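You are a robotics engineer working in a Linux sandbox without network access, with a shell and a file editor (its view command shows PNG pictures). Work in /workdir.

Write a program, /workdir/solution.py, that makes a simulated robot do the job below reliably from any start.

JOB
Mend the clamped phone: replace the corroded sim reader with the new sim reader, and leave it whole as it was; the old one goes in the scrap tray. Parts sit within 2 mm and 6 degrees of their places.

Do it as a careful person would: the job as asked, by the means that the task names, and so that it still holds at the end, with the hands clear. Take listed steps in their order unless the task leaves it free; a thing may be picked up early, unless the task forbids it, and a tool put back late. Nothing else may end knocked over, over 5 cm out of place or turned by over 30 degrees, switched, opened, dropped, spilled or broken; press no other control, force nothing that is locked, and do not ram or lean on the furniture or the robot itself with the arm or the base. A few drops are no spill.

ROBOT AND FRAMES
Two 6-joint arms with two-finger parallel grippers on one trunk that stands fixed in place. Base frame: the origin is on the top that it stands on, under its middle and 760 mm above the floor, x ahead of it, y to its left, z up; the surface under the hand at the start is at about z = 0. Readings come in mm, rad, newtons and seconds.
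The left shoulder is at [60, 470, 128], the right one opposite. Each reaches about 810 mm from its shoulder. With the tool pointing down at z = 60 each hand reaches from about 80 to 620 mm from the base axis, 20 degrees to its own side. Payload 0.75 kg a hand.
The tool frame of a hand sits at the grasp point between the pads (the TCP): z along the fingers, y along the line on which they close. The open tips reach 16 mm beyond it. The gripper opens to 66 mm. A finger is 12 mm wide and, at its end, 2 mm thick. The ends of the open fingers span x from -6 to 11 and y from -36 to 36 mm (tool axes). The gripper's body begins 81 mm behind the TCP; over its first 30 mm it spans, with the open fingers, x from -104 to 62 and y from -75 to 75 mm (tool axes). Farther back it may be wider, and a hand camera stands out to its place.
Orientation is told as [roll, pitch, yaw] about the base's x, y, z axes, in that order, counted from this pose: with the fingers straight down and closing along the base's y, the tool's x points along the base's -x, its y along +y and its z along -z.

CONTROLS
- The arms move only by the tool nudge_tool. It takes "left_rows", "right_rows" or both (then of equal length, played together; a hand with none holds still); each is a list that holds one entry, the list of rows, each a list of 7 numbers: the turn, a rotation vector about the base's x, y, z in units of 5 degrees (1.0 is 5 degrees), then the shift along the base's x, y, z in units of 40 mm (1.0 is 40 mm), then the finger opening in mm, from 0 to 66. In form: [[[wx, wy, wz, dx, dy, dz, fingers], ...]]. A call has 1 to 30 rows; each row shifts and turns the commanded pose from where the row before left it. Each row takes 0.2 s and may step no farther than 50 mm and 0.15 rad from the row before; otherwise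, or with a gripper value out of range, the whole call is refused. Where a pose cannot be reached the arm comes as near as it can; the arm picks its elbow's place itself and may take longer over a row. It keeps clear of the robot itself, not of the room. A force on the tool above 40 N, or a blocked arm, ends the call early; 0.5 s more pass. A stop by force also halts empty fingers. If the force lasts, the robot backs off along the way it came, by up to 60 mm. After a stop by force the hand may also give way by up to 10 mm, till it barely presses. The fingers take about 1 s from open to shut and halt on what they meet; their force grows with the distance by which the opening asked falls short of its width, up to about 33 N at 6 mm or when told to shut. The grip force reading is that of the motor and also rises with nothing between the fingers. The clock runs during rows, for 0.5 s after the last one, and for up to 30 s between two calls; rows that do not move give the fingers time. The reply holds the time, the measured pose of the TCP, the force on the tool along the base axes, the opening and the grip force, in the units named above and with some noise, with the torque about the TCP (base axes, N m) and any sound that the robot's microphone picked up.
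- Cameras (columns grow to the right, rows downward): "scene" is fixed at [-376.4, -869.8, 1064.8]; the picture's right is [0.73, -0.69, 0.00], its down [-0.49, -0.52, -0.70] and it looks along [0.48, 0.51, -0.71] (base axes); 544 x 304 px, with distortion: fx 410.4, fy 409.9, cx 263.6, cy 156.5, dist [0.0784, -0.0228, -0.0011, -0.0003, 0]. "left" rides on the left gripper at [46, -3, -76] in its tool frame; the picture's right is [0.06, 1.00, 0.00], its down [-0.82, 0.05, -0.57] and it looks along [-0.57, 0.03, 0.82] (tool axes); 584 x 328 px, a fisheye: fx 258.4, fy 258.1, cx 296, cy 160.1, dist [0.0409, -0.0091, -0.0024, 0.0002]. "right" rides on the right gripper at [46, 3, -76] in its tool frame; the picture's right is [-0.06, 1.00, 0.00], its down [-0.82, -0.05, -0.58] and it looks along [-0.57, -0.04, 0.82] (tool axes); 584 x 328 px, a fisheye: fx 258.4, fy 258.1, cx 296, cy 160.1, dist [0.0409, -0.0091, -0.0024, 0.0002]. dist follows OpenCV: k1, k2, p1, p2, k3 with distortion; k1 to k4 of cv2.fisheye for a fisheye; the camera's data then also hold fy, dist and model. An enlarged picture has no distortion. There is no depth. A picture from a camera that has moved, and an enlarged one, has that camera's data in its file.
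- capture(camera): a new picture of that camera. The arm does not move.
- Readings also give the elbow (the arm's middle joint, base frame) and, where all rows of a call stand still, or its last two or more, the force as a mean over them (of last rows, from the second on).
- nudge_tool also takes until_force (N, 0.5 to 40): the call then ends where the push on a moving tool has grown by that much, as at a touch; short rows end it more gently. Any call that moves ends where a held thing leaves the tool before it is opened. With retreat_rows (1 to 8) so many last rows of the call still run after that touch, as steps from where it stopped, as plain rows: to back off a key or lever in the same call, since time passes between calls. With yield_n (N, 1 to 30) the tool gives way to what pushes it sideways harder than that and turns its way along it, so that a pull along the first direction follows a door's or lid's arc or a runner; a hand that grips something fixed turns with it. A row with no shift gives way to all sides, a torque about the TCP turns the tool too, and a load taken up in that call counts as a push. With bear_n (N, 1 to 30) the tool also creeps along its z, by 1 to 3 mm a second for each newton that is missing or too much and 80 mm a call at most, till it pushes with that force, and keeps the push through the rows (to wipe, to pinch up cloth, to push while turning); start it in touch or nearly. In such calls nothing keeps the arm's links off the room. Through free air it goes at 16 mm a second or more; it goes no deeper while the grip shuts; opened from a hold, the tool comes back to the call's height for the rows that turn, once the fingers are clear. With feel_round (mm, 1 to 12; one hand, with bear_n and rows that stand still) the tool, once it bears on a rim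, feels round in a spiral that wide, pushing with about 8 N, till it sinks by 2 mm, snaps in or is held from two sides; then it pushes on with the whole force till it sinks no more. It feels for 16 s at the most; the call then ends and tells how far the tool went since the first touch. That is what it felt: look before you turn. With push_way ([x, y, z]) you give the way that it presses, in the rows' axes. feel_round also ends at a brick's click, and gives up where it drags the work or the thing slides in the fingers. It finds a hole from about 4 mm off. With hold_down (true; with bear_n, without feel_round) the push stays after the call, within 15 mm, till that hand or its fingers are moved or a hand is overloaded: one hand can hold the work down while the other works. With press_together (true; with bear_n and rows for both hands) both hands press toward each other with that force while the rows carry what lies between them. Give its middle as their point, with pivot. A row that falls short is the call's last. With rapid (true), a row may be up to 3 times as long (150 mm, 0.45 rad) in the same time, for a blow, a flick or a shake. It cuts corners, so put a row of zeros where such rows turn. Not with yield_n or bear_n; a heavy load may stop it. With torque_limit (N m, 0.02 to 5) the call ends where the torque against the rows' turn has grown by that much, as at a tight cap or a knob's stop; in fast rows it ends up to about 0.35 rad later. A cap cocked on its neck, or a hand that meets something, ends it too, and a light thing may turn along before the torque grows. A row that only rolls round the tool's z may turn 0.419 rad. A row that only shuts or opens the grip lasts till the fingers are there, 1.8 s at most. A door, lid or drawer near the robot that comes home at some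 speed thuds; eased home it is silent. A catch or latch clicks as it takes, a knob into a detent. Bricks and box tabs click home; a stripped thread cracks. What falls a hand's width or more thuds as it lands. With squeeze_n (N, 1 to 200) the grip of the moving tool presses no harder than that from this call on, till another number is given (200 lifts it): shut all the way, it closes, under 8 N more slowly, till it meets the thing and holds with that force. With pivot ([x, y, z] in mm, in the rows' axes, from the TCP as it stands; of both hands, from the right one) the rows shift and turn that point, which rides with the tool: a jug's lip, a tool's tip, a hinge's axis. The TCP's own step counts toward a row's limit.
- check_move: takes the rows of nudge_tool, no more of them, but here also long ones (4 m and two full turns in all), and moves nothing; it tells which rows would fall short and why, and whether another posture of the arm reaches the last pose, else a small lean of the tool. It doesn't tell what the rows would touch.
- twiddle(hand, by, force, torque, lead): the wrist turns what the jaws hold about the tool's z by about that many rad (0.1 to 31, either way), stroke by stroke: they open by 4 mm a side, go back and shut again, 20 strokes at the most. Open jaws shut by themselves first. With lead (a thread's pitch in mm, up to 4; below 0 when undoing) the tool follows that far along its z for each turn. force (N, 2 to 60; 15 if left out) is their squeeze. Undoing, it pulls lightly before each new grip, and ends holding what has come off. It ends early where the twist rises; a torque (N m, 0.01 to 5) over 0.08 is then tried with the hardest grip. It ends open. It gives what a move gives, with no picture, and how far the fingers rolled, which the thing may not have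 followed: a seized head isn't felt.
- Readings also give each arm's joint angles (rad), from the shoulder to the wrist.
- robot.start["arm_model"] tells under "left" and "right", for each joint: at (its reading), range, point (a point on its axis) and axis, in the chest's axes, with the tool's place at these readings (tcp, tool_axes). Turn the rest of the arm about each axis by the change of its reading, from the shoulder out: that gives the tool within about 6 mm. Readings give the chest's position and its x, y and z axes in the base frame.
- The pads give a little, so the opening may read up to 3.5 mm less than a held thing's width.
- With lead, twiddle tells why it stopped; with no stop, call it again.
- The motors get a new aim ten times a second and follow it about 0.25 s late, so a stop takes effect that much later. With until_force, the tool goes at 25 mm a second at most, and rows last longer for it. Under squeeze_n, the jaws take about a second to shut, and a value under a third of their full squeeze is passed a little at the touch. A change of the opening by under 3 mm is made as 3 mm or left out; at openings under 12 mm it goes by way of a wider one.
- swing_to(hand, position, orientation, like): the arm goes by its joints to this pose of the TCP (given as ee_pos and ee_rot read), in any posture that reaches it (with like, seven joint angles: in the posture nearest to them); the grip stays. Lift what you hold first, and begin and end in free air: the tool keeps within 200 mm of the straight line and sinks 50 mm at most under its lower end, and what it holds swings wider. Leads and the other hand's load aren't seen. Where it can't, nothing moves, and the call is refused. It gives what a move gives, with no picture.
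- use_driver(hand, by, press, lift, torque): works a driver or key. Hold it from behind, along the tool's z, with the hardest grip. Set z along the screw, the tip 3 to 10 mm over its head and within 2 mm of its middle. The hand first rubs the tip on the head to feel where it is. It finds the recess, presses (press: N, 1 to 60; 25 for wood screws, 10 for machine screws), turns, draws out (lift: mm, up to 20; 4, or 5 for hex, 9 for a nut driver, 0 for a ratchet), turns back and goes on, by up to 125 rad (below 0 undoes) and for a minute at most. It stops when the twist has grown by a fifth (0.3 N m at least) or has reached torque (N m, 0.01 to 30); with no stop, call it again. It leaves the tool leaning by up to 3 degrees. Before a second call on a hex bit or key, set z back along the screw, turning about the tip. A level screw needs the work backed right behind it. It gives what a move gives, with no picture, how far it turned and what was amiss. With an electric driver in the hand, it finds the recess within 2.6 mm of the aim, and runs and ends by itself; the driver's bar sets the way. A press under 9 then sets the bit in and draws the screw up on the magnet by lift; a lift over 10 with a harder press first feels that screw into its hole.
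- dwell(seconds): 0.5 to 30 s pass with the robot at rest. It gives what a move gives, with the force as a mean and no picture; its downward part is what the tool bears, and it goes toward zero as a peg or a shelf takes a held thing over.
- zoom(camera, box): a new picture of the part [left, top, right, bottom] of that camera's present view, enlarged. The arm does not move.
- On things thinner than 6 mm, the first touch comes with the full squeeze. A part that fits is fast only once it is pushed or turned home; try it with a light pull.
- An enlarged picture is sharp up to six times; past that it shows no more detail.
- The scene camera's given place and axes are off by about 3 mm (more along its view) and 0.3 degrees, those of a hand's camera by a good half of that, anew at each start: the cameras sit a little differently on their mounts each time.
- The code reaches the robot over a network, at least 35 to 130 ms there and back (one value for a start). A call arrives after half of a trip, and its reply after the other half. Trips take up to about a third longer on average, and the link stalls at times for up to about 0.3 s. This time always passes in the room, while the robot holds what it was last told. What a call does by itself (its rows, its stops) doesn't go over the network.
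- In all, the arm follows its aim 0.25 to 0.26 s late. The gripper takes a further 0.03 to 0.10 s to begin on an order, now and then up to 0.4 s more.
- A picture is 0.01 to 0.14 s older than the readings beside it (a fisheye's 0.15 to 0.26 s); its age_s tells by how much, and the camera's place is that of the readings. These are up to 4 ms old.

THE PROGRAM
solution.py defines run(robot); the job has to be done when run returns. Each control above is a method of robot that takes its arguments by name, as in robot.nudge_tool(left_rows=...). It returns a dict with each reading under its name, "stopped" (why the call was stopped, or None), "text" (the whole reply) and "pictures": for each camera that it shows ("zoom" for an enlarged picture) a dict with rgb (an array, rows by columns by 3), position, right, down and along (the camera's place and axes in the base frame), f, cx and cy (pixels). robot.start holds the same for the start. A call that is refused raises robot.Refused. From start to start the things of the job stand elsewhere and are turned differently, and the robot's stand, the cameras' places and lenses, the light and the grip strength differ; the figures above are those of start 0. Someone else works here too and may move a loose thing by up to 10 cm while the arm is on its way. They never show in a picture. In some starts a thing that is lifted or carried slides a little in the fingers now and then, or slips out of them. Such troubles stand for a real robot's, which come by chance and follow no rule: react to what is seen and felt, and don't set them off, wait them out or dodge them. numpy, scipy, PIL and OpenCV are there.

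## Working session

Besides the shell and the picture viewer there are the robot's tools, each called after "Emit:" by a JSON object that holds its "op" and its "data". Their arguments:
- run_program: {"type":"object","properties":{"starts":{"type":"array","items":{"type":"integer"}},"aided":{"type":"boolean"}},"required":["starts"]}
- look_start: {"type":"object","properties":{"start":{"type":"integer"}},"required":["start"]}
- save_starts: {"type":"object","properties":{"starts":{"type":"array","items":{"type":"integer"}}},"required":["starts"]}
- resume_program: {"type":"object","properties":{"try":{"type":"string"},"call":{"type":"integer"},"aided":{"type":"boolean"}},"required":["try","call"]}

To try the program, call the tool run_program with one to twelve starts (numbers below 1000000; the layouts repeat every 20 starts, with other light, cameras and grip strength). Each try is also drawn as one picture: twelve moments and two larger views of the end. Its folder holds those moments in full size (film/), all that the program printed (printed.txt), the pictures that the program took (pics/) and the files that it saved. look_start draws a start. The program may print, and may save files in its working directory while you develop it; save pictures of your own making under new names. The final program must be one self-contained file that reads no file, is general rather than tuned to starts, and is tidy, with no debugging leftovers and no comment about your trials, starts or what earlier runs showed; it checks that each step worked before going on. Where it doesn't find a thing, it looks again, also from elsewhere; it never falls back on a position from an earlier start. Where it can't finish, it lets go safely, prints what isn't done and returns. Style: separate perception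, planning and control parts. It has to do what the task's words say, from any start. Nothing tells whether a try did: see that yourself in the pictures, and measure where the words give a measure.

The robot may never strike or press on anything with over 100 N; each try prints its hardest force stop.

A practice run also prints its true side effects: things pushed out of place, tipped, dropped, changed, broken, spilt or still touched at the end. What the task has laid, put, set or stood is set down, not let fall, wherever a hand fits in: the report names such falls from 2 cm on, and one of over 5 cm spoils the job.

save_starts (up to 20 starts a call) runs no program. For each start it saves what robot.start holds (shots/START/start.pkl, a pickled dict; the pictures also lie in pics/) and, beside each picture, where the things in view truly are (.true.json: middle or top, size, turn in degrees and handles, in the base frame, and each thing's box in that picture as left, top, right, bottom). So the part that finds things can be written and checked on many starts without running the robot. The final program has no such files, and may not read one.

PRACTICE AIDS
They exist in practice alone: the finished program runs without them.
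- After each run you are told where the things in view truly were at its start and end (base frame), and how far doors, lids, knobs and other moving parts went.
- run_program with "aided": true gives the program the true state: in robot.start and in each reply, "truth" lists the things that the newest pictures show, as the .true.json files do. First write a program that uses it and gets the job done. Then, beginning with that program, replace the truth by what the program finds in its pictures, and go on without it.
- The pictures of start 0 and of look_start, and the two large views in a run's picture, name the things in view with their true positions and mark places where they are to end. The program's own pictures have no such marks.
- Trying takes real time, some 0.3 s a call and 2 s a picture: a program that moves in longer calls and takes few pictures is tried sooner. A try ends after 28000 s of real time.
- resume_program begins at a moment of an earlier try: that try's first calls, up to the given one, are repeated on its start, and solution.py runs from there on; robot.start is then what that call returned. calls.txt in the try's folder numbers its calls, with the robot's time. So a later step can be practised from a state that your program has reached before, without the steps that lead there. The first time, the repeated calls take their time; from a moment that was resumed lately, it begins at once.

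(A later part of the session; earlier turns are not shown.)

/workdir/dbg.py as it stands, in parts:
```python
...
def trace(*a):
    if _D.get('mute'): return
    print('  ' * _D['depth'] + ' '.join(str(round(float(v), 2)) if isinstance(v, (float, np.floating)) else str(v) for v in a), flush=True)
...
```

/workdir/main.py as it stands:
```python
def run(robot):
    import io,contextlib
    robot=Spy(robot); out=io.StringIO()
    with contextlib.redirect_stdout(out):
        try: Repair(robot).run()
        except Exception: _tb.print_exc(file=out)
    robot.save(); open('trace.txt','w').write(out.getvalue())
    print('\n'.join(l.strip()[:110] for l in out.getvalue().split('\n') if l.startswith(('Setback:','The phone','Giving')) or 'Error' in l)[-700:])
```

```bash
cd /workdir && cp -r src old/src_v5
cat > sm.sh <<'E'
#!/bin/bash
# sm.sh run: the fits in short
for r in "$@"; do echo "== $r"; grep -h "seat error\|^ *sink\|FAILED\|#[0-9]* fit\|heard\|FELT\|^Setback\|#[0-9]* find " runs/$r/trace.txt | sed -n '/fit new/,$p' | sed 's/^ *//; s/  */ /g; s/ | [^]]*\] to .*/]/; s/!! .*heard: \([a-z, ]*\).*/<\1>/; s/seat error [a-zA-Z ]*/E/; s/ went / /; s/SIM reader//; s/stopped in row.*): //' | cut -c1-75 | tr '\n' ' ' | sed 's/#[0-9]* fit/\n&/g'; echo; done
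E
chmod +x sm.sh; ./sm.sh 036_start1 036_start24 036_start27; grep -B12 -A25 "^Setback" runs/036_start24/trace.txt | sed 's/^ *//; s/ cmd-read \[[^]]*\]//; s/  */ /g' | cut -c1-130; grep -A1 "go left ok" runs/036_start1/trace.txt | head -2 | cut -c1-150
```

```text
== 036_start1

#123 fit new  #123 find new  sink 3.13 [0.14 -0.27 -2.32] sink 2.81 [-0.00 -0.10 0.00] E[0.19 0.16 1.55 | 0.2 0.8 0.1] <snap> E[-0.02 -0.05 0.62 | 0.6 1.2 0.1] 
#166 fit battery sink 6.05 [0.38 0.14 -4.62] sink 4.82 [0.18 0.29 -0.49] FELT [-0.03 0.76 -5.36 | -1.8 1.3 0.4] it sank and bears again, or is held  E[-0.15 -0.09 0.81 | 2.1 -0.1 -0.2] E[-0.10 -0.25 0.01 | 0.5 -0.2 -0.0] 
#203 fit cover sink 8.06 [0.11 0.90 -5.81] sink 9.25 [0.26 0.67 -4.07] <snap> FELT [-0.37 -1.18 -4.50 | 0.5 -0.2 -0.1] it sank and bears again, or is hel E[0.04 0.16 -0.10 | -0.4 -0.2 -0.1] E[-0.36 0.23 -0.43 | -0.2 -0.4 -0.0] 
== 036_start24

#150 fit new  #150 find new  sink 2.21 [0.30 -0.44 -1.13] sink 3.08 [0.15 -0.10 -0.51] <snap> E[-0.10 -0.04 0.63 | 0.1 1.4 -0.0] E[0.01 0.00 0.34 | 0.1 1.2 -0.1] 
#195 fit battery sink 5.78 [1.71 1.21 -2.31] sink 5.12 [0.68 1.19 -1.61] sink 5.93 [0.76 0.45 -2.90] sink 4.76 [0.35 0.22 -3.08] sink 5.07 [0.21 -0.13 -0.70] FELT [-0.36 -1.45 -5.17 | -2.1 0.4 -0.8] it sank and bears again, or is hel E[-0.19 0.14 -0.05 | 0.1 0.1 -0.6] E[-0.24 0.10 -0.06 | 0.4 -0.2 -0.5] 
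#254 fit cover sink 7.83 [0.52 0.58 -3.92] sink 7.89 [0.13 -0.85 -3.78] sink 11.11 [-0.44 1.26 -8.56] <snap> E[0.50 -0.06 -0.28 | 0.0 0.2 -0.1] E[0.21 -0.01 -0.49 | 0.0 0.1 -0.1] 
== 036_start27

#122 fit new  #122 find new  sink 2.55 [-0.20 0.14 -2.21] sink 2.34 [0.28 -0.36 -0.10] <snap> E[0.01 -0.00 0.47 | -0.1 0.8 -0.1] E[0.02 0.03 0.35 | 0.2 1.0 -0.0] 
#163 fit battery sink 5.8 [1.12 -0.44 -4.46] sink 5.6 [1.00 -0.12 -4.34] sink 5.78 [0.24 -0.33 -4.44] sink 4.74 [0.21 0.54 -1.31] FELT [-0.03 0.75 -4.57 | -1.0 1.9 0.3] it sank and bears again, or is held  E[-0.51 0.52 0.07 | -0.0 -0.2 0.0] E[-0.58 0.33 -0.48 | 0.6 -0.2 0.1] 
#210 fit cover sink 7.48 [0.14 -0.16 -5.66] sink 8.82 [-0.06 0.38 -6.84] <snap> E[-0.22 -0.02 -0.42 | 0.2 -0.1 -0.0] E[-0.53 0.08 -0.71 | 0.0 -0.2 0.0] 
send right [338.66 0.7 27.74] F [ -8. -10.6 1. ] w 14.8 L 20.7 15.4 
!! [114 t=235] ['heard: pop']
send right [339.63 0.96 32.91] F [ 0.5 0.2 -3.9] w 14.8 L 20.3 15.4 
#114 lift right old SIM reader
m029 old SIM reader 85 0.94 [-0.18 -0.03 0.77 | 0.0 -0.7 0.2]
tip in part [0.2 0.03 2.24] [-0.02 0.52 -0.18]
-> right
#118 fetch old SIM reader <327.9 -191.9 13.6 yaw -89.2 tilt 0.0>
-> right
send left [341.56 48.39 18.5 ] F [-2.9 2.5 5. ] w 59.0 L 5.0 1.0
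!! [122 t=250] ['stopped in row 4 (right hand): the held thing left the tool; the commanded pose is now the measured one']
** raised Setback('the right arm was stopped: stopped in row 4 (right hand): the held thing left the tool; the commanded pose is n
Setback: the right arm was stopped: stopped in row 4 (right hand): the held thing left the tool; the commanded pose is now the mea
#122 recover
send right [ 337.15 -105.74 53.21] F [-2.7 -2.5 -1.4] w 0.0 L 0.9 
send right [ 337.15 -105.74 53.11] F [-1.8 -1.5 -0.8] w 66.0 L 0.9 
#124 scrap old SIM reader
#124 find old SIM reader
m030 old SIM reader 90 1.0 [4.05 -0.32 5.03 | -0.4 0.9 -1.2]
m031 old SIM reader 90 1.0 [-4.46 -0.33 -7.28 | -0.5 0.7 -1.1]
m032 old SIM reader 90 1.0 [12.57 -0.31 17.35 | -0.3 1.2 -1.2]
#128 fetch old SIM reader <327.9 -191.9 13.6 yaw -89.2 tilt 0.0>
#128 pick_up old SIM reader <327.9 -191.9 13.6 yaw -89.2 tilt 0.0>
send right [ 338.37 -141.93 124.66] F [ 2. 2.2 -2.8] w 27.9 L -0.3 
m033 old SIM reader 89 0.99 [-0.66 0.83 2.41 | -0.1 0.2 0.1]
#132 grip right old SIM reader <337.7 -63.5 25.3 yaw -91.1 tilt 0.0>
go right ok 2 steps <337.7 -63.5 25.3 yaw -91.1 tilt 0.0> [-0.51 -0.77 -0.23 | -0.1 0.1 0.1] [-5.1 -6. 0.2]
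send right [337.45 -64.28 25.1 ] F [-4.2 -5.6 0.9] w 14.8 L 0.5 
#136 lift right old SIM reader
m034 old SIM reader 85 0.94 [-0.93 0.04 0.11 | 0.1 0.4 -0.1]
tip in part [ 0.87 -0.06 2.16] [ 0.48 -1.55 0.09]
-> right
-> right
m035 old SIM reader 90 1.0 [0.04 0.04 -0.04 | 0.0 -0.2 -0.0]
tip in part [ 0.84 -0.1 2.2 ] [ 0.45 -1.4 0.1 ]
m036 scrap tray 73 1.0 [0.47 1.14 0.92 | 0.1 -0.6 0.2]
#143 set_down right <326.7 -191.5 14.5 yaw -89.2 tilt 0.0>
m037 old SIM reader 85 0.94 [-0.01 -0.04 0.10 | -0.1 0.1 0.0]
          go left ok 1 steps <345.6 41.5 20.3 yaw 89.9 tilt 44.7> [0.23 0.49 1.81 | 0.1 0.0 0.4] [-6.4  4.3  2. ]
          send left [347.85  43.04  19.04] F [ 1.7 -1.6 17.6] w 59.0 cmd-read [ 2.99 -3.55  0.24] L 17.6 15.5 15.48
```

Emit:
{"op": "run_program", "data": {"starts": [29,30,31,32,33,34,35,36]}}

```text
start 29: the program ran to its end; ended at 625 s after 284 calls; force stops 0; side effects: none; picture: runs/037_start29/film.png
truly, at the start (base frame, mm): clamped keypad phone middle [343.0, -40.0, 19.0], turned -90.0 degrees; new sim reader middle [345.0, 120.0, 18.0], turned -90.0 degrees; battery cover middle [343.0, -40.0, 32.0], turned -90.0 degrees; scrap tray top [334.0, -236.0, 17.0], turned -85.0 degrees; scrap tray middle [334.0, -236.0, 21.0], turned -85.0 degrees; right mouse button middle [430.0, -313.0, 37.0], slid to -0.0 (shut 0.0, open 1.0); computer mouse middle [405.0, -327.0, 32.0], turned 4.0 degrees; spare part pad middle [345.0, 120.0, 10.0], turned -90.0 degrees; left mouse button middle [432.0, -339.0, 37.0], slid to -0.0 (shut 0.0, open 1.0); glue remover middle [504.0, -224.0, 28.0], turned 9.0 degrees; magnet pin middle [472.0, 47.0, 16.0], turned -86.0 degrees; silicone work mat middle [450.0, 50.0, 4.0], turned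 -90.0 degrees; precision screwdriver middle [490.0, -158.0, 12.0], turned -4.0 degrees; mouse pad middle [498.0, -354.0, 14.0], turned -89.0 degrees; tweezer leg middle [463.0, -26.0, 7.0], turned to -0.0 degrees (shut 0.0, open 5.0); toothbrush middle [496.0, -141.0, 12.0], turned -4.0 degrees
truly, at the end (base frame, mm): clamped keypad phone middle [344.0, -40.0, 19.0], turned -90.0 degrees; new sim reader middle [344.0, -47.0, 28.0], turned -90.0 degrees; battery cover middle [344.0, -40.0, 32.0], turned -90.0 degrees; corroded sim reader middle [342.0, -210.0, 19.0], turned -93.0 degrees; scrap tray top [334.0, -236.0, 17.0], turned -85.0 degrees; scrap tray middle [334.0, -236.0, 21.0], turned -85.0 degrees; computer mouse middle [405.0, -327.0, 32.0], turned 4.0 degrees; scroll wheel middle [429.0, -326.0, 41.0], turned to 0.0 degrees (shut 0.0, open 360.0); right mouse button middle [430.0, -313.0, 37.0], slid to -0.0 (shut 0.0, open 1.0); left mouse button middle [432.0, -339.0, 37.0], slid to -0.0 (shut 0.0, open 1.0); spare part pad middle [345.0, 120.0, 10.0], turned -90.0 degrees; hot air hose middle [402.0, 309.0, 27.0]; glue remover middle [504.0, -224.0, 28.0], turned 9.0 degrees; mouse pad middle [498.0, -354.0, 14.0], turned -89.0 degrees; wide tooth comb middle [458.0, 337.0, 4.0], turned -33.0 degrees; precision screwdriver middle [490.0, -158.0, 12.0], turned -4.0 degrees
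truly, parts that move: right mouse button slides from 0 (shut) to 1 (open) mm: -0 at the start, -0 to -0 on the way, -0 at the end; left mouse button slides from 0 (shut) to 1 (open) mm: -0 at the start, -0 to -0 on the way, -0 at the end; tweezer leg turns from 0 (shut) to 5 (open) degrees: -0 at the start, -0 to -0 on the way, -0 at the end; remover speed button slides from 0 (shut) to 1 (open) mm: -0 at the start, -0 to -0 on the way, -0 at the end; remover power button slides from 0 (shut) to 1 (open) mm: -0 at the start, -0 to -0 on the way, -0 at the end; scroll wheel turns from 0 (shut) to 360 (open) degrees: 0 at the start, 0 to 0 on the way, 0 at the end
Setback: the right arm was stopped: stopped in row 8 (right hand): the held thing left the tool; the commanded
The phone is mended.

start 30: the program ran to its end; ended at 942 s after 396 calls; force stops 0; side effects: none; picture: runs/037_start30/film.png
truly, at the start (base frame, mm): clamped keypad phone middle [293.0, 10.0, 19.0], turned -90.0 degrees; new sim reader middle [295.0, 170.0, 18.0], turned -90.0 degrees; battery cover middle [293.0, 10.0, 32.0], turned -90.0 degrees; scrap tray top [280.0, -188.0, 17.0], turned -90.0 degrees; right mouse button middle [380.0, -263.0, 37.0], slid to -0.0 (shut 0.0, open 1.0); scroll wheel middle [379.0, -276.0, 41.0], turned to 0.0 degrees (shut 0.0, open 360.0); left mouse button middle [382.0, -289.0, 37.0], slid to -0.0 (shut 0.0, open 1.0); glue remover middle [454.0, -174.0, 28.0], turned 9.0 degrees; spare part pad middle [295.0, 170.0, 10.0], turned -90.0 degrees; computer mouse middle [355.0, -277.0, 32.0], turned 4.0 degrees; scrap tray middle [280.0, -188.0, 21.0], turned -90.0 degrees; magnet pin middle [422.0, 97.0, 16.0], turned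 -86.0 degrees; precision screwdriver middle [440.0, -108.0, 12.0], turned -4.0 degrees; toothbrush middle [446.0, -91.0, 12.0], turned -4.0 degrees; silicone work mat middle [400.0, 100.0, 4.0], turned -90.0 degrees; slim screwdriver middle [485.0, -129.0, 4.0], turned 0.0 degrees
truly, at the end (base frame, mm): clamped keypad phone middle [294.0, 13.0, 19.0], turned -90.0 degrees; battery cover middle [294.0, 13.0, 32.0], turned -90.0 degrees; corroded sim reader middle [280.0, -189.0, 19.0], turned -90.0 degrees; scrap tray top [280.0, -188.0, 17.0], turned -90.0 degrees; spare part pad middle [296.0, 172.0, 10.0], turned -90.0 degrees; scrap tray middle [280.0, -188.0, 21.0], turned -90.0 degrees; scroll wheel middle [379.0, -276.0, 41.0], turned to 0.0 degrees (shut 0.0, open 360.0); right mouse button middle [380.0, -263.0, 37.0], slid to -0.0 (shut 0.0, open 1.0); computer mouse middle [355.0, -277.0, 32.0], turned 4.0 degrees; hot air hose middle [353.0, 359.0, 27.0]; left mouse button middle [382.0, -289.0, 37.0], slid to -0.0 (shut 0.0, open 1.0); glue remover middle [454.0, -174.0, 28.0], turned 9.0 degrees; magnet pin middle [422.0, 99.0, 16.0], turned -86.0 degrees; mouse pad middle [448.0, -304.0, 14.0], turned -89.0 degrees; wide tooth comb middle [408.0, 388.0, 4.0], turned -32.0 degrees; silicone work mat middle [401.0, 102.0, 4.0], turned -90.0 degrees
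truly, parts that move: right mouse button slides from 0 (shut) to 1 (open) mm: -0 at the start, -0 to -0 on the way, -0 at the end; scroll wheel turns from 0 (shut) to 360 (open) degrees: 0 at the start, 0 to 0 on the way, 0 at the end; left mouse button slides from 0 (shut) to 1 (open) mm: -0 at the start, -0 to -0 on the way, -0 at the end; tweezer leg turns from 0 (shut) to 5 (open) degrees: -0 at the start, -0 to -0 on the way, -0 at the end; remover speed button slides from 0 (shut) to 1 (open) mm: -0 at the start, -0 to -0 on the way, -0 at the end
Setback: the battery does not go home.
Setback: the battery does not go home.
The phone is mended.

start 31: the program ran to its end; ended at 809 s after 369 calls; force stops 0; side effects: none; picture: runs/037_start31/film.png
truly, at the start (base frame, mm): clamped keypad phone middle [293.0, 10.0, 19.0], turned -90.0 degrees; new sim reader middle [295.0, 170.0, 18.0], turned -90.0 degrees; battery cover middle [293.0, 10.0, 32.0], turned -90.0 degrees; scrap tray top [271.0, -189.0, 17.0], turned -92.0 degrees; spare part pad middle [295.0, 170.0, 10.0], turned -90.0 degrees; magnet pin middle [422.0, 97.0, 16.0], turned -86.0 degrees; silicone work mat middle [400.0, 100.0, 4.0], turned -90.0 degrees; magnet pin middle [461.0, 125.0, 16.0], turned -86.0 degrees; scrap tray middle [271.0, -189.0, 21.0], turned -92.0 degrees; phone mainboard middle [461.0, 98.0, 16.0], turned -86.0 degrees; magnet pin middle [459.0, 71.0, 16.0], turned -86.0 degrees; right mouse button middle [380.0, -263.0, 37.0], slid to -0.0 (shut 0.0, open 1.0); tweezer leg middle [413.0, 24.0, 7.0], turned to -0.0 degrees (shut 0.0, open 5.0); scroll wheel middle [379.0, -276.0, 41.0], turned to 0.0 degrees (shut 0.0, open 360.0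); tweezers middle [409.0, 17.0, 7.0], turned -159.0 degrees; glue remover middle [454.0, -174.0, 28.0], turned 9.0 degrees
truly, at the end (base frame, mm): clamped keypad phone middle [295.0, 12.0, 19.0], turned -90.0 degrees; battery cover middle [295.0, 12.0, 32.0], turned -90.0 degrees; corroded sim reader middle [271.0, -188.0, 19.0], turned -89.0 degrees; scrap tray top [272.0, -188.0, 17.0], turned -92.0 degrees; scroll wheel middle [379.0, -276.0, 41.0], turned to 0.0 degrees (shut 0.0, open 360.0); right mouse button middle [380.0, -263.0, 37.0], slid to -0.0 (shut 0.0, open 1.0); computer mouse middle [355.0, -277.0, 32.0], turned 4.0 degrees; scrap tray middle [272.0, -188.0, 21.0], turned -92.0 degrees; left mouse button middle [382.0, -289.0, 37.0], slid to -0.0 (shut 0.0, open 1.0); spare part pad middle [296.0, 171.0, 10.0], turned -90.0 degrees; hot air hose middle [353.0, 359.0, 27.0]; glue remover middle [454.0, -174.0, 28.0], turned 9.0 degrees; mouse pad middle [448.0, -304.0, 14.0], turned -89.0 degrees; precision screwdriver middle [441.0, -107.0, 12.0], turned -4.0 degrees; toothbrush middle [446.0, -90.0, 12.0], turned -4.0 degrees; phone back cover middle [503.0, -277.0, 21.0], turned -94.0 degrees
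truly, parts that move: right mouse button slides from 0 (shut) to 1 (open) mm: -0 at the start, -0 to -0 on the way, -0 at the end; tweezer leg turns from 0 (shut) to 5 (open) degrees: -0 at the start, -0 to -0 on the way, -0 at the end; scroll wheel turns from 0 (shut) to 360 (open) degrees: 0 at the start, 0 to 0 on the way, 0 at the end; left mouse button slides from 0 (shut) to 1 (open) mm: -0 at the start, -0 to -0 on the way, -0 at the end
Setback: the battery is not in its seat.
Setback: the battery is not in its seat.
The phone is mended.

start 32: the program ran to its end; ended at 856 s after 384 calls; force stops 0; side effects: none; picture: runs/037_start32/film.png
truly, at the start (base frame, mm): clamped keypad phone middle [343.0, -40.0, 19.0], turned -90.0 degrees; new sim reader middle [345.0, 120.0, 18.0], turned -90.0 degrees; battery cover middle [343.0, -40.0, 32.0], turned -90.0 degrees; scrap tray top [335.0, -233.0, 17.0], turned -93.0 degrees; scrap tray middle [335.0, -233.0, 21.0], turned -93.0 degrees; right mouse button middle [430.0, -313.0, 37.0], slid to -0.0 (shut 0.0, open 1.0); scroll wheel middle [429.0, -326.0, 41.0], turned to 0.0 degrees (shut 0.0, open 360.0); computer mouse middle [405.0, -327.0, 32.0], turned 4.0 degrees; spare part pad middle [345.0, 120.0, 10.0], turned -90.0 degrees; left mouse button middle [432.0, -339.0, 37.0], slid to -0.0 (shut 0.0, open 1.0); magnet pin middle [472.0, 47.0, 16.0], turned -86.0 degrees; silicone work mat middle [450.0, 50.0, 4.0], turned -90.0 degrees; glue remover middle [504.0, -224.0, 28.0], turned 9.0 degrees; tweezer leg middle [463.0, -26.0, 7.0], turned to -0.0 degrees (shut 0.0, open 5.0); tweezers middle [459.0, -33.0, 7.0], turned -159.0 degrees; magnet pin middle [511.0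, 75.0, 16.0], turned -86.0 degrees
truly, at the end (base frame, mm): clamped keypad phone middle [344.0, -40.0, 19.0], turned -90.0 degrees; new sim reader middle [344.0, -47.0, 27.0], turned -90.0 degrees; battery cover middle [344.0, -40.0, 32.0], turned -90.0 degrees; corroded sim reader middle [335.0, -232.0, 19.0], turned -90.0 degrees; scrap tray top [336.0, -232.0, 17.0], turned -93.0 degrees; scrap tray middle [336.0, -232.0, 21.0], turned -93.0 degrees; computer mouse middle [405.0, -327.0, 32.0], turned 4.0 degrees; scroll wheel middle [429.0, -326.0, 41.0], turned to 0.0 degrees (shut 0.0, open 360.0); right mouse button middle [430.0, -313.0, 37.0], slid to -0.0 (shut 0.0, open 1.0); left mouse button middle [432.0, -339.0, 37.0], slid to -0.0 (shut 0.0, open 1.0); spare part pad middle [346.0, 120.0, 10.0], turned -90.0 degrees; hot air hose middle [402.0, 309.0, 27.0]; glue remover middle [504.0, -224.0, 28.0], turned 9.0 degrees; mouse pad middle [498.0, -354.0, 14.0], turned -89.0 degrees; precision screwdriver middle [491.0, -158.0, 12.0], turned -3.0 degrees; opening card middle [431.0, -84.0, 4.0], turned -20.0 degrees
truly, parts that move: right mouse button slides from 0 (shut) to 1 (open) mm: -0 at the start, -0 to -0 on the way, -0 at the end; scroll wheel turns from 0 (shut) to 360 (open) degrees: 0 at the start, 0 to 0 on the way, 0 at the end; left mouse button slides from 0 (shut) to 1 (open) mm: -0 at the start, -0 to -0 on the way, -0 at the end; tweezer leg turns from 0 (shut) to 5 (open) degrees: -0 at the start, -0 to -0 on the way, -0 at the end; remover speed button slides from 0 (shut) to 1 (open) mm: -0 at the start, -0 to -0 on the way, -0 at the end; remover power button slides from 0 (shut) to 1 (open) mm: -0 at the start, -0 to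 -0 on the way, -0 at the end
Setback: the cover is not in its seat.
The phone is mended.

start 33: the program ran to its end; ended at 597 s after 272 calls; force stops 0; side effects: none; picture: runs/037_start33/film.png
truly, at the start (base frame, mm): clamped keypad phone middle [343.0, 10.0, 19.0], turned -90.0 degrees; new sim reader middle [345.0, 170.0, 18.0], turned -90.0 degrees; battery cover middle [343.0, 10.0, 32.0], turned -90.0 degrees; scrap tray top [330.0, -188.0, 17.0], turned -90.0 degrees; right mouse button middle [430.0, -263.0, 37.0], slid to -0.0 (shut 0.0, open 1.0); scroll wheel middle [429.0, -276.0, 41.0], turned to 0.0 degrees (shut 0.0, open 360.0); scrap tray middle [330.0, -188.0, 21.0], turned -90.0 degrees; computer mouse middle [405.0, -277.0, 32.0], turned 4.0 degrees; left mouse button middle [432.0, -289.0, 37.0], slid to -0.0 (shut 0.0, open 1.0); spare part pad middle [345.0, 170.0, 10.0], turned -90.0 degrees; glue remover middle [504.0, -174.0, 28.0], turned 9.0 degrees; precision screwdriver middle [490.0, -108.0, 12.0], turned -4.0 degrees; magnet pin middle [472.0, 97.0, 16.0], turned -86.0 degrees; mouse pad middle [498.0, -304.0, 14.0], turned -89.0 degrees; toothbrush middle [496.0, -91.0, 12.0], turned -4.0 degrees; silicone work mat middle [450.0, 100.0, 4.0], turned -90.0 degrees
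truly, at the end (base frame, mm): clamped keypad phone middle [343.0, 10.0, 19.0], turned -90.0 degrees; battery cover middle [343.0, 10.0, 32.0], turned -90.0 degrees; corroded sim reader middle [331.0, -188.0, 19.0], turned -90.0 degrees; scrap tray top [330.0, -188.0, 17.0], turned -90.0 degrees; scrap tray middle [330.0, -188.0, 21.0], turned -90.0 degrees; computer mouse middle [405.0, -277.0, 32.0], turned 4.0 degrees; scroll wheel middle [429.0, -276.0, 41.0], turned to 0.0 degrees (shut 0.0, open 360.0); right mouse button middle [430.0, -263.0, 37.0], slid to -0.0 (shut 0.0, open 1.0); left mouse button middle [432.0, -289.0, 37.0], slid to -0.0 (shut 0.0, open 1.0); spare part pad middle [345.0, 170.0, 10.0], turned -90.0 degrees; hot air hose middle [403.0, 359.0, 27.0]; glue remover middle [504.0, -174.0, 28.0], turned 9.0 degrees; mouse pad middle [498.0, -304.0, 14.0], turned -89.0 degrees; precision screwdriver middle [490.0, -108.0, 12.0], turned -3.0 degrees; opening card middle [431.0, -34.0, 4.0], turned -20.0 degrees; toothbrush middle [496.0, -91.0, 12.0], turned -4.0 degrees
truly, parts that move: right mouse button slides from 0 (shut) to 1 (open) mm: -0 at the start, -0 to -0 on the way, -0 at the end; scroll wheel turns from 0 (shut) to 360 (open) degrees: 0 at the start, 0 to 0 on the way, 0 at the end; left mouse button slides from 0 (shut) to 1 (open) mm: -0 at the start, -0 to -0 on the way, -0 at the end; tweezer leg turns from 0 (shut) to 5 (open) degrees: -0 at the start, -0 to -0 on the way, -0 at the end; remover speed button slides from 0 (shut) to 1 (open) mm: -0 at the start, -0 to -0 on the way, -0 at the end; remover power button slides from 0 (shut) to 1 (open) mm: -0 at the start, -0 to -0 on the way, -0 at the end
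The phone is mended.

start 34: the program ran to its end; ended at 665 s after 299 calls; force stops 0; side effects: none; picture: runs/037_start34/film.png
truly, at the start (base frame, mm): clamped keypad phone middle [343.0, -40.0, 19.0], turned -90.0 degrees; new sim reader middle [345.0, 120.0, 18.0], turned -90.0 degrees; battery cover middle [343.0, -40.0, 32.0], turned -90.0 degrees; scrap tray top [333.0, -234.0, 17.0], turned -87.0 degrees; scrap tray middle [333.0, -234.0, 21.0], turned -87.0 degrees; right mouse button middle [430.0, -313.0, 37.0], slid to -0.0 (shut 0.0, open 1.0); scroll wheel middle [429.0, -326.0, 41.0], turned to 0.0 degrees (shut 0.0, open 360.0); spare part pad middle [345.0, 120.0, 10.0], turned -90.0 degrees; glue remover middle [504.0, -224.0, 28.0], turned 9.0 degrees; computer mouse middle [405.0, -327.0, 32.0], turned 4.0 degrees; left mouse button middle [432.0, -339.0, 37.0], slid to -0.0 (shut 0.0, open 1.0); precision screwdriver middle [490.0, -158.0, 12.0], turned -4.0 degrees; opening card middle [430.0, -84.0, 4.0], turned -20.0 degrees; toothbrush middle [496.0, -141.0, 12.0], turned -4.0 degrees; magnet pin middle [472.0, 47.0, 16.0], turned -86.0 degrees; slim screwdriver middle [535.0, -179.0, 4.0], turned 0.0 degrees
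truly, at the end (base frame, mm): clamped keypad phone middle [344.0, -40.0, 19.0], turned -90.0 degrees; new sim reader middle [344.0, -47.0, 28.0], turned -90.0 degrees; battery cover middle [344.0, -40.0, 32.0], turned -90.0 degrees; corroded sim reader middle [335.0, -234.0, 19.0], turned -90.0 degrees; scrap tray top [334.0, -234.0, 17.0], turned -87.0 degrees; scrap tray middle [334.0, -234.0, 21.0], turned -87.0 degrees; computer mouse middle [405.0, -327.0, 32.0], turned 4.0 degrees; scroll wheel middle [429.0, -326.0, 41.0], turned to 0.0 degrees (shut 0.0, open 360.0); right mouse button middle [430.0, -313.0, 37.0], slid to -0.0 (shut 0.0, open 1.0); spare part pad middle [346.0, 120.0, 10.0], turned -90.0 degrees; left mouse button middle [432.0, -339.0, 37.0], slid to -0.0 (shut 0.0, open 1.0); hot air hose middle [402.0, 309.0, 27.0]; glue remover middle [504.0, -224.0, 28.0], turned 9.0 degrees; mouse pad middle [498.0, -354.0, 14.0], turned -89.0 degrees; wide tooth comb middle [458.0, 337.0, 4.0], turned -33.0 degrees; precision screwdriver middle [491.0, -158.0, 12.0], turned -3.0 degrees
truly, parts that move: right mouse button slides from 0 (shut) to 1 (open) mm: -0 at the start, -0 to -0 on the way, -0 at the end; scroll wheel turns from 0 (shut) to 360 (open) degrees: 0 at the start, 0 to 0 on the way, 0 at the end; left mouse button slides from 0 (shut) to 1 (open) mm: -0 at the start, -0 to -0 on the way, -0 at the end; tweezer leg turns from 0 (shut) to 5 (open) degrees: -0 at the start, -0 to -0 on the way, -0 at the end
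The phone is mended.

start 35: the program ran to its end; ended at 629 s after 281 calls; force stops 0; side effects: none; picture: runs/037_start35/film.png
truly, at the start (base frame, mm): clamped keypad phone middle [293.0, -40.0, 19.0], turned -90.0 degrees; new sim reader middle [295.0, 120.0, 18.0], turned -90.0 degrees; battery cover middle [293.0, -40.0, 32.0], turned -90.0 degrees; scrap tray top [280.0, -238.0, 17.0], turned -90.0 degrees; magnet pin middle [422.0, 47.0, 16.0], turned -86.0 degrees; silicone work mat middle [400.0, 50.0, 4.0], turned -90.0 degrees; spare part pad middle [295.0, 120.0, 10.0], turned -90.0 degrees; magnet pin middle [461.0, 75.0, 16.0], turned -86.0 degrees; phone mainboard middle [461.0, 48.0, 16.0], turned -86.0 degrees; magnet pin middle [459.0, 21.0, 16.0], turned -86.0 degrees; tweezer leg middle [413.0, -26.0, 7.0], turned to -0.0 degrees (shut 0.0, open 5.0); tweezers middle [409.0, -33.0, 7.0], turned -159.0 degrees; magnet pin middle [488.0, 23.0, 16.0], turned -86.0 degrees; board holder plate middle [487.0, 43.0, 9.0], turned -105.0 degrees; magnet pin middle [499.0, 59.0, 16.0], turned -86.0 degrees; opening card middle [380.0, -84.0, 4.0], turned -20.0 degrees
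truly, at the end (base frame, mm): clamped keypad phone middle [293.0, -40.0, 19.0], turned -90.0 degrees; new sim reader middle [293.0, -47.0, 28.0], turned -90.0 degrees; battery cover middle [293.0, -40.0, 32.0], turned -90.0 degrees; corroded sim reader middle [280.0, -239.0, 19.0], turned -90.0 degrees; scrap tray top [280.0, -238.0, 17.0], turned -90.0 degrees; scroll wheel middle [379.0, -326.0, 41.0], turned to 0.0 degrees (shut 0.0, open 360.0); right mouse button middle [380.0, -313.0, 37.0], slid to -0.0 (shut 0.0, open 1.0); computer mouse middle [355.0, -327.0, 32.0], turned 4.0 degrees; scrap tray middle [280.0, -238.0, 21.0], turned -90.0 degrees; left mouse button middle [382.0, -339.0, 37.0], slid to -0.0 (shut 0.0, open 1.0); spare part pad middle [295.0, 120.0, 10.0], turned -90.0 degrees; hot air hose middle [352.0, 309.0, 27.0]; glue remover middle [454.0, -224.0, 28.0], turned 9.0 degrees; mouse pad middle [448.0, -354.0, 14.0], turned -89.0 degrees; magnet pin middle [422.0, 47.0, 16.0], turned -86.0 degrees; wide tooth comb middle [408.0, 337.0, 4.0], turned -33.0 degrees
truly, parts that move: tweezer leg turns from 0 (shut) to 5 (open) degrees: -0 at the start, -0 to -0 on the way, -0 at the end; right mouse button slides from 0 (shut) to 1 (open) mm: -0 at the start, -0 to -0 on the way, -0 at the end; remover speed button slides from 0 (shut) to 1 (open) mm: -0 at the start, -0 to -0 on the way, -0 at the end; scroll wheel turns from 0 (shut) to 360 (open) degrees: 0 at the start, 0 to 0 on the way, 0 at the end; left mouse button slides from 0 (shut) to 1 (open) mm: -0 at the start, -0 to -0 on the way, -0 at the end
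The phone is mended.

start 36: the program ran to its end; ended at 765 s after 340 calls; force stops 0; side effects: none; picture: runs/037_start36/film.png
truly, at the start (base frame, mm): clamped keypad phone middle [343.0, 10.0, 19.0], turned -90.0 degrees; new sim reader middle [345.0, 170.0, 18.0], turned -90.0 degrees; battery cover middle [343.0, 10.0, 32.0], turned -90.0 degrees; scrap tray top [319.0, -187.0, 17.0], turned -85.0 degrees; scrap tray middle [319.0, -187.0, 21.0], turned -85.0 degrees; spare part pad middle [345.0, 170.0, 10.0], turned -90.0 degrees; magnet pin middle [472.0, 97.0, 16.0], turned -86.0 degrees; right mouse button middle [430.0, -263.0, 37.0], slid to -0.0 (shut 0.0, open 1.0); opening card middle [430.0, -34.0, 4.0], turned -20.0 degrees; scroll wheel middle [429.0, -276.0, 41.0], turned to 0.0 degrees (shut 0.0, open 360.0); silicone work mat middle [450.0, 100.0, 4.0], turned -90.0 degrees; computer mouse middle [405.0, -277.0, 32.0], turned 4.0 degrees; glue remover middle [504.0, -174.0, 28.0], turned 9.0 degrees; left mouse button middle [432.0, -289.0, 37.0], slid to -0.0 (shut 0.0, open 1.0); toothbrush middle [496.0, -91.0, 12.0], turned -4.0 degrees; tweezer leg middle [463.0, 24.0, 7.0], turned to -0.0 degrees (shut 0.0, open 5.0)
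truly, at the end (base frame, mm): clamped keypad phone middle [343.0, 10.0, 19.0], turned -90.0 degrees; battery cover middle [343.0, 10.0, 32.0], turned -90.0 degrees; corroded sim reader middle [321.0, -187.0, 19.0], turned -90.0 degrees; scrap tray top [321.0, -186.0, 17.0], turned -85.0 degrees; scrap tray middle [321.0, -186.0, 21.0], turned -85.0 degrees; computer mouse middle [405.0, -277.0, 32.0], turned 4.0 degrees; spare part pad middle [345.0, 170.0, 10.0], turned -90.0 degrees; scroll wheel middle [429.0, -276.0, 41.0], turned to 0.0 degrees (shut 0.0, open 360.0); right mouse button middle [430.0, -263.0, 37.0], slid to -0.0 (shut 0.0, open 1.0); left mouse button middle [432.0, -289.0, 37.0], slid to -0.0 (shut 0.0, open 1.0); hot air hose middle [403.0, 359.0, 27.0]; glue remover middle [504.0, -174.0, 28.0], turned 9.0 degrees; mouse pad middle [498.0, -304.0, 14.0], turned -89.0 degrees; wide tooth comb middle [458.0, 387.0, 4.0], turned -33.0 degrees; magnet pin middle [472.0, 97.0, 16.0], turned -85.0 degrees; precision screwdriver middle [490.0, -109.0, 12.0], turned -3.0 degrees
truly, parts that move: right mouse button slides from 0 (shut) to 1 (open) mm: -0 at the start, -0 to -0 on the way, -0 at the end; scroll wheel turns from 0 (shut) to 360 (open) degrees: 0 at the start, 0 to 0 on the way, 0 at the end; left mouse button slides from 0 (shut) to 1 (open) mm: -0 at the start, -0 to -0 on the way, -0 at the end; tweezer leg turns from 0 (shut) to 5 (open) degrees: -0 at the start, -0 to -0 on the way, -0 at the end; remover speed button slides from 0 (shut) to 1 (open) mm: -0 at the start, -0 to -0 on the way, -0 at the end; remover power button slides from 0 (shut) to 1 (open) mm: -0 at the start, -0 to -0 on the way, -0 at the end
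Setback: the battery is not where it was.
Setback: the right arm was stopped: stopped in row 12 (right hand): the held thing left the tool; the commande
The phone is mended.
```

```bash
cd /workdir && ls && wc -l src/* && cat sm.sh tr.sh build.sh
```

```text
an1.py
an2.py
an3.py
an4.py
an5.py
an6.py
an7.py
an8.py
an9.py
build.sh
cam.py
dbg.py
dev.py
ed.py
exp.py
exp2.py
f1.py
fit.py
g1.py
g2.py
g3.py
g4.py
g5.py
id1.py
id2.py
id3.py
k_031_start1.npy
k_031_start24.npy
kin.py
lg.py
m1.py
m2.py
m3.pkl
m3.py
m4.py
m5.pkl
m5.py
m6.pkl
m6.py
m7.py
m8.py
main.py
mont.py
o.png
o1.py
old
pics
poses005.pkl
rp.py
runs
shots
sm.sh
solution.py
src
start0
t1.py
t2.py
tr.sh
x1.py
x2.py
xl.py
xlib.py
   17 src/00_head.py
   75 src/10_geometry.py
  187 src/20_tracking.py
   90 src/30_models.py
   81 src/40_finding.py
  241 src/50_arm.py
   95 src/55_eyes.py
  179 src/60_things.py
  119 src/70_planning.py
  414 src/80_job.py
    4 src/90_run.py
 1502 total
#!/bin/bash
# sm.sh run: the fits in short
for r in "$@"; do echo "== $r"; grep -h "seat error\|^ *sink\|FAILED\|#[0-9]* fit\|heard\|FELT\|^Setback\|#[0-9]* find " runs/$r/trace.txt | sed -n '/fit new/,$p' | sed 's/^ *//; s/  */ /g; s/ | [^]]*\] to .*/]/; s/!! .*heard: \([a-z, ]*\).*/<\1>/; s/seat error [a-zA-Z ]*/E/; s/ went / /; s/SIM reader//; s/stopped in row.*): //' | cut -c1-75 | tr '\n' ' ' | sed 's/#[0-9]* fit/\n&/g'; echo; done
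#!/bin/bash
# tr.sh run pattern n [width]
grep -v "stops so far: .'\]$" runs/$1/trace.txt | sed -n "/$2/,\$p" | grep -v "raised\|^ *-> \(right\|left\)\|#[0-9]* \(fetch\|lift\|release\)" | sed 's/^ *//; s/ cmd-read \[[^]]*\]//; s/  */ /g; s/\(survey [^]]*\] [-0-9.]*\) .*</\1 </' | cut -c1-${4:-150} | head -$3
#!/bin/bash
# build.sh [main.py]: debug build
cd /workdir; cat src/[0-9]*.py dbg.py "$@" > solution.py
```

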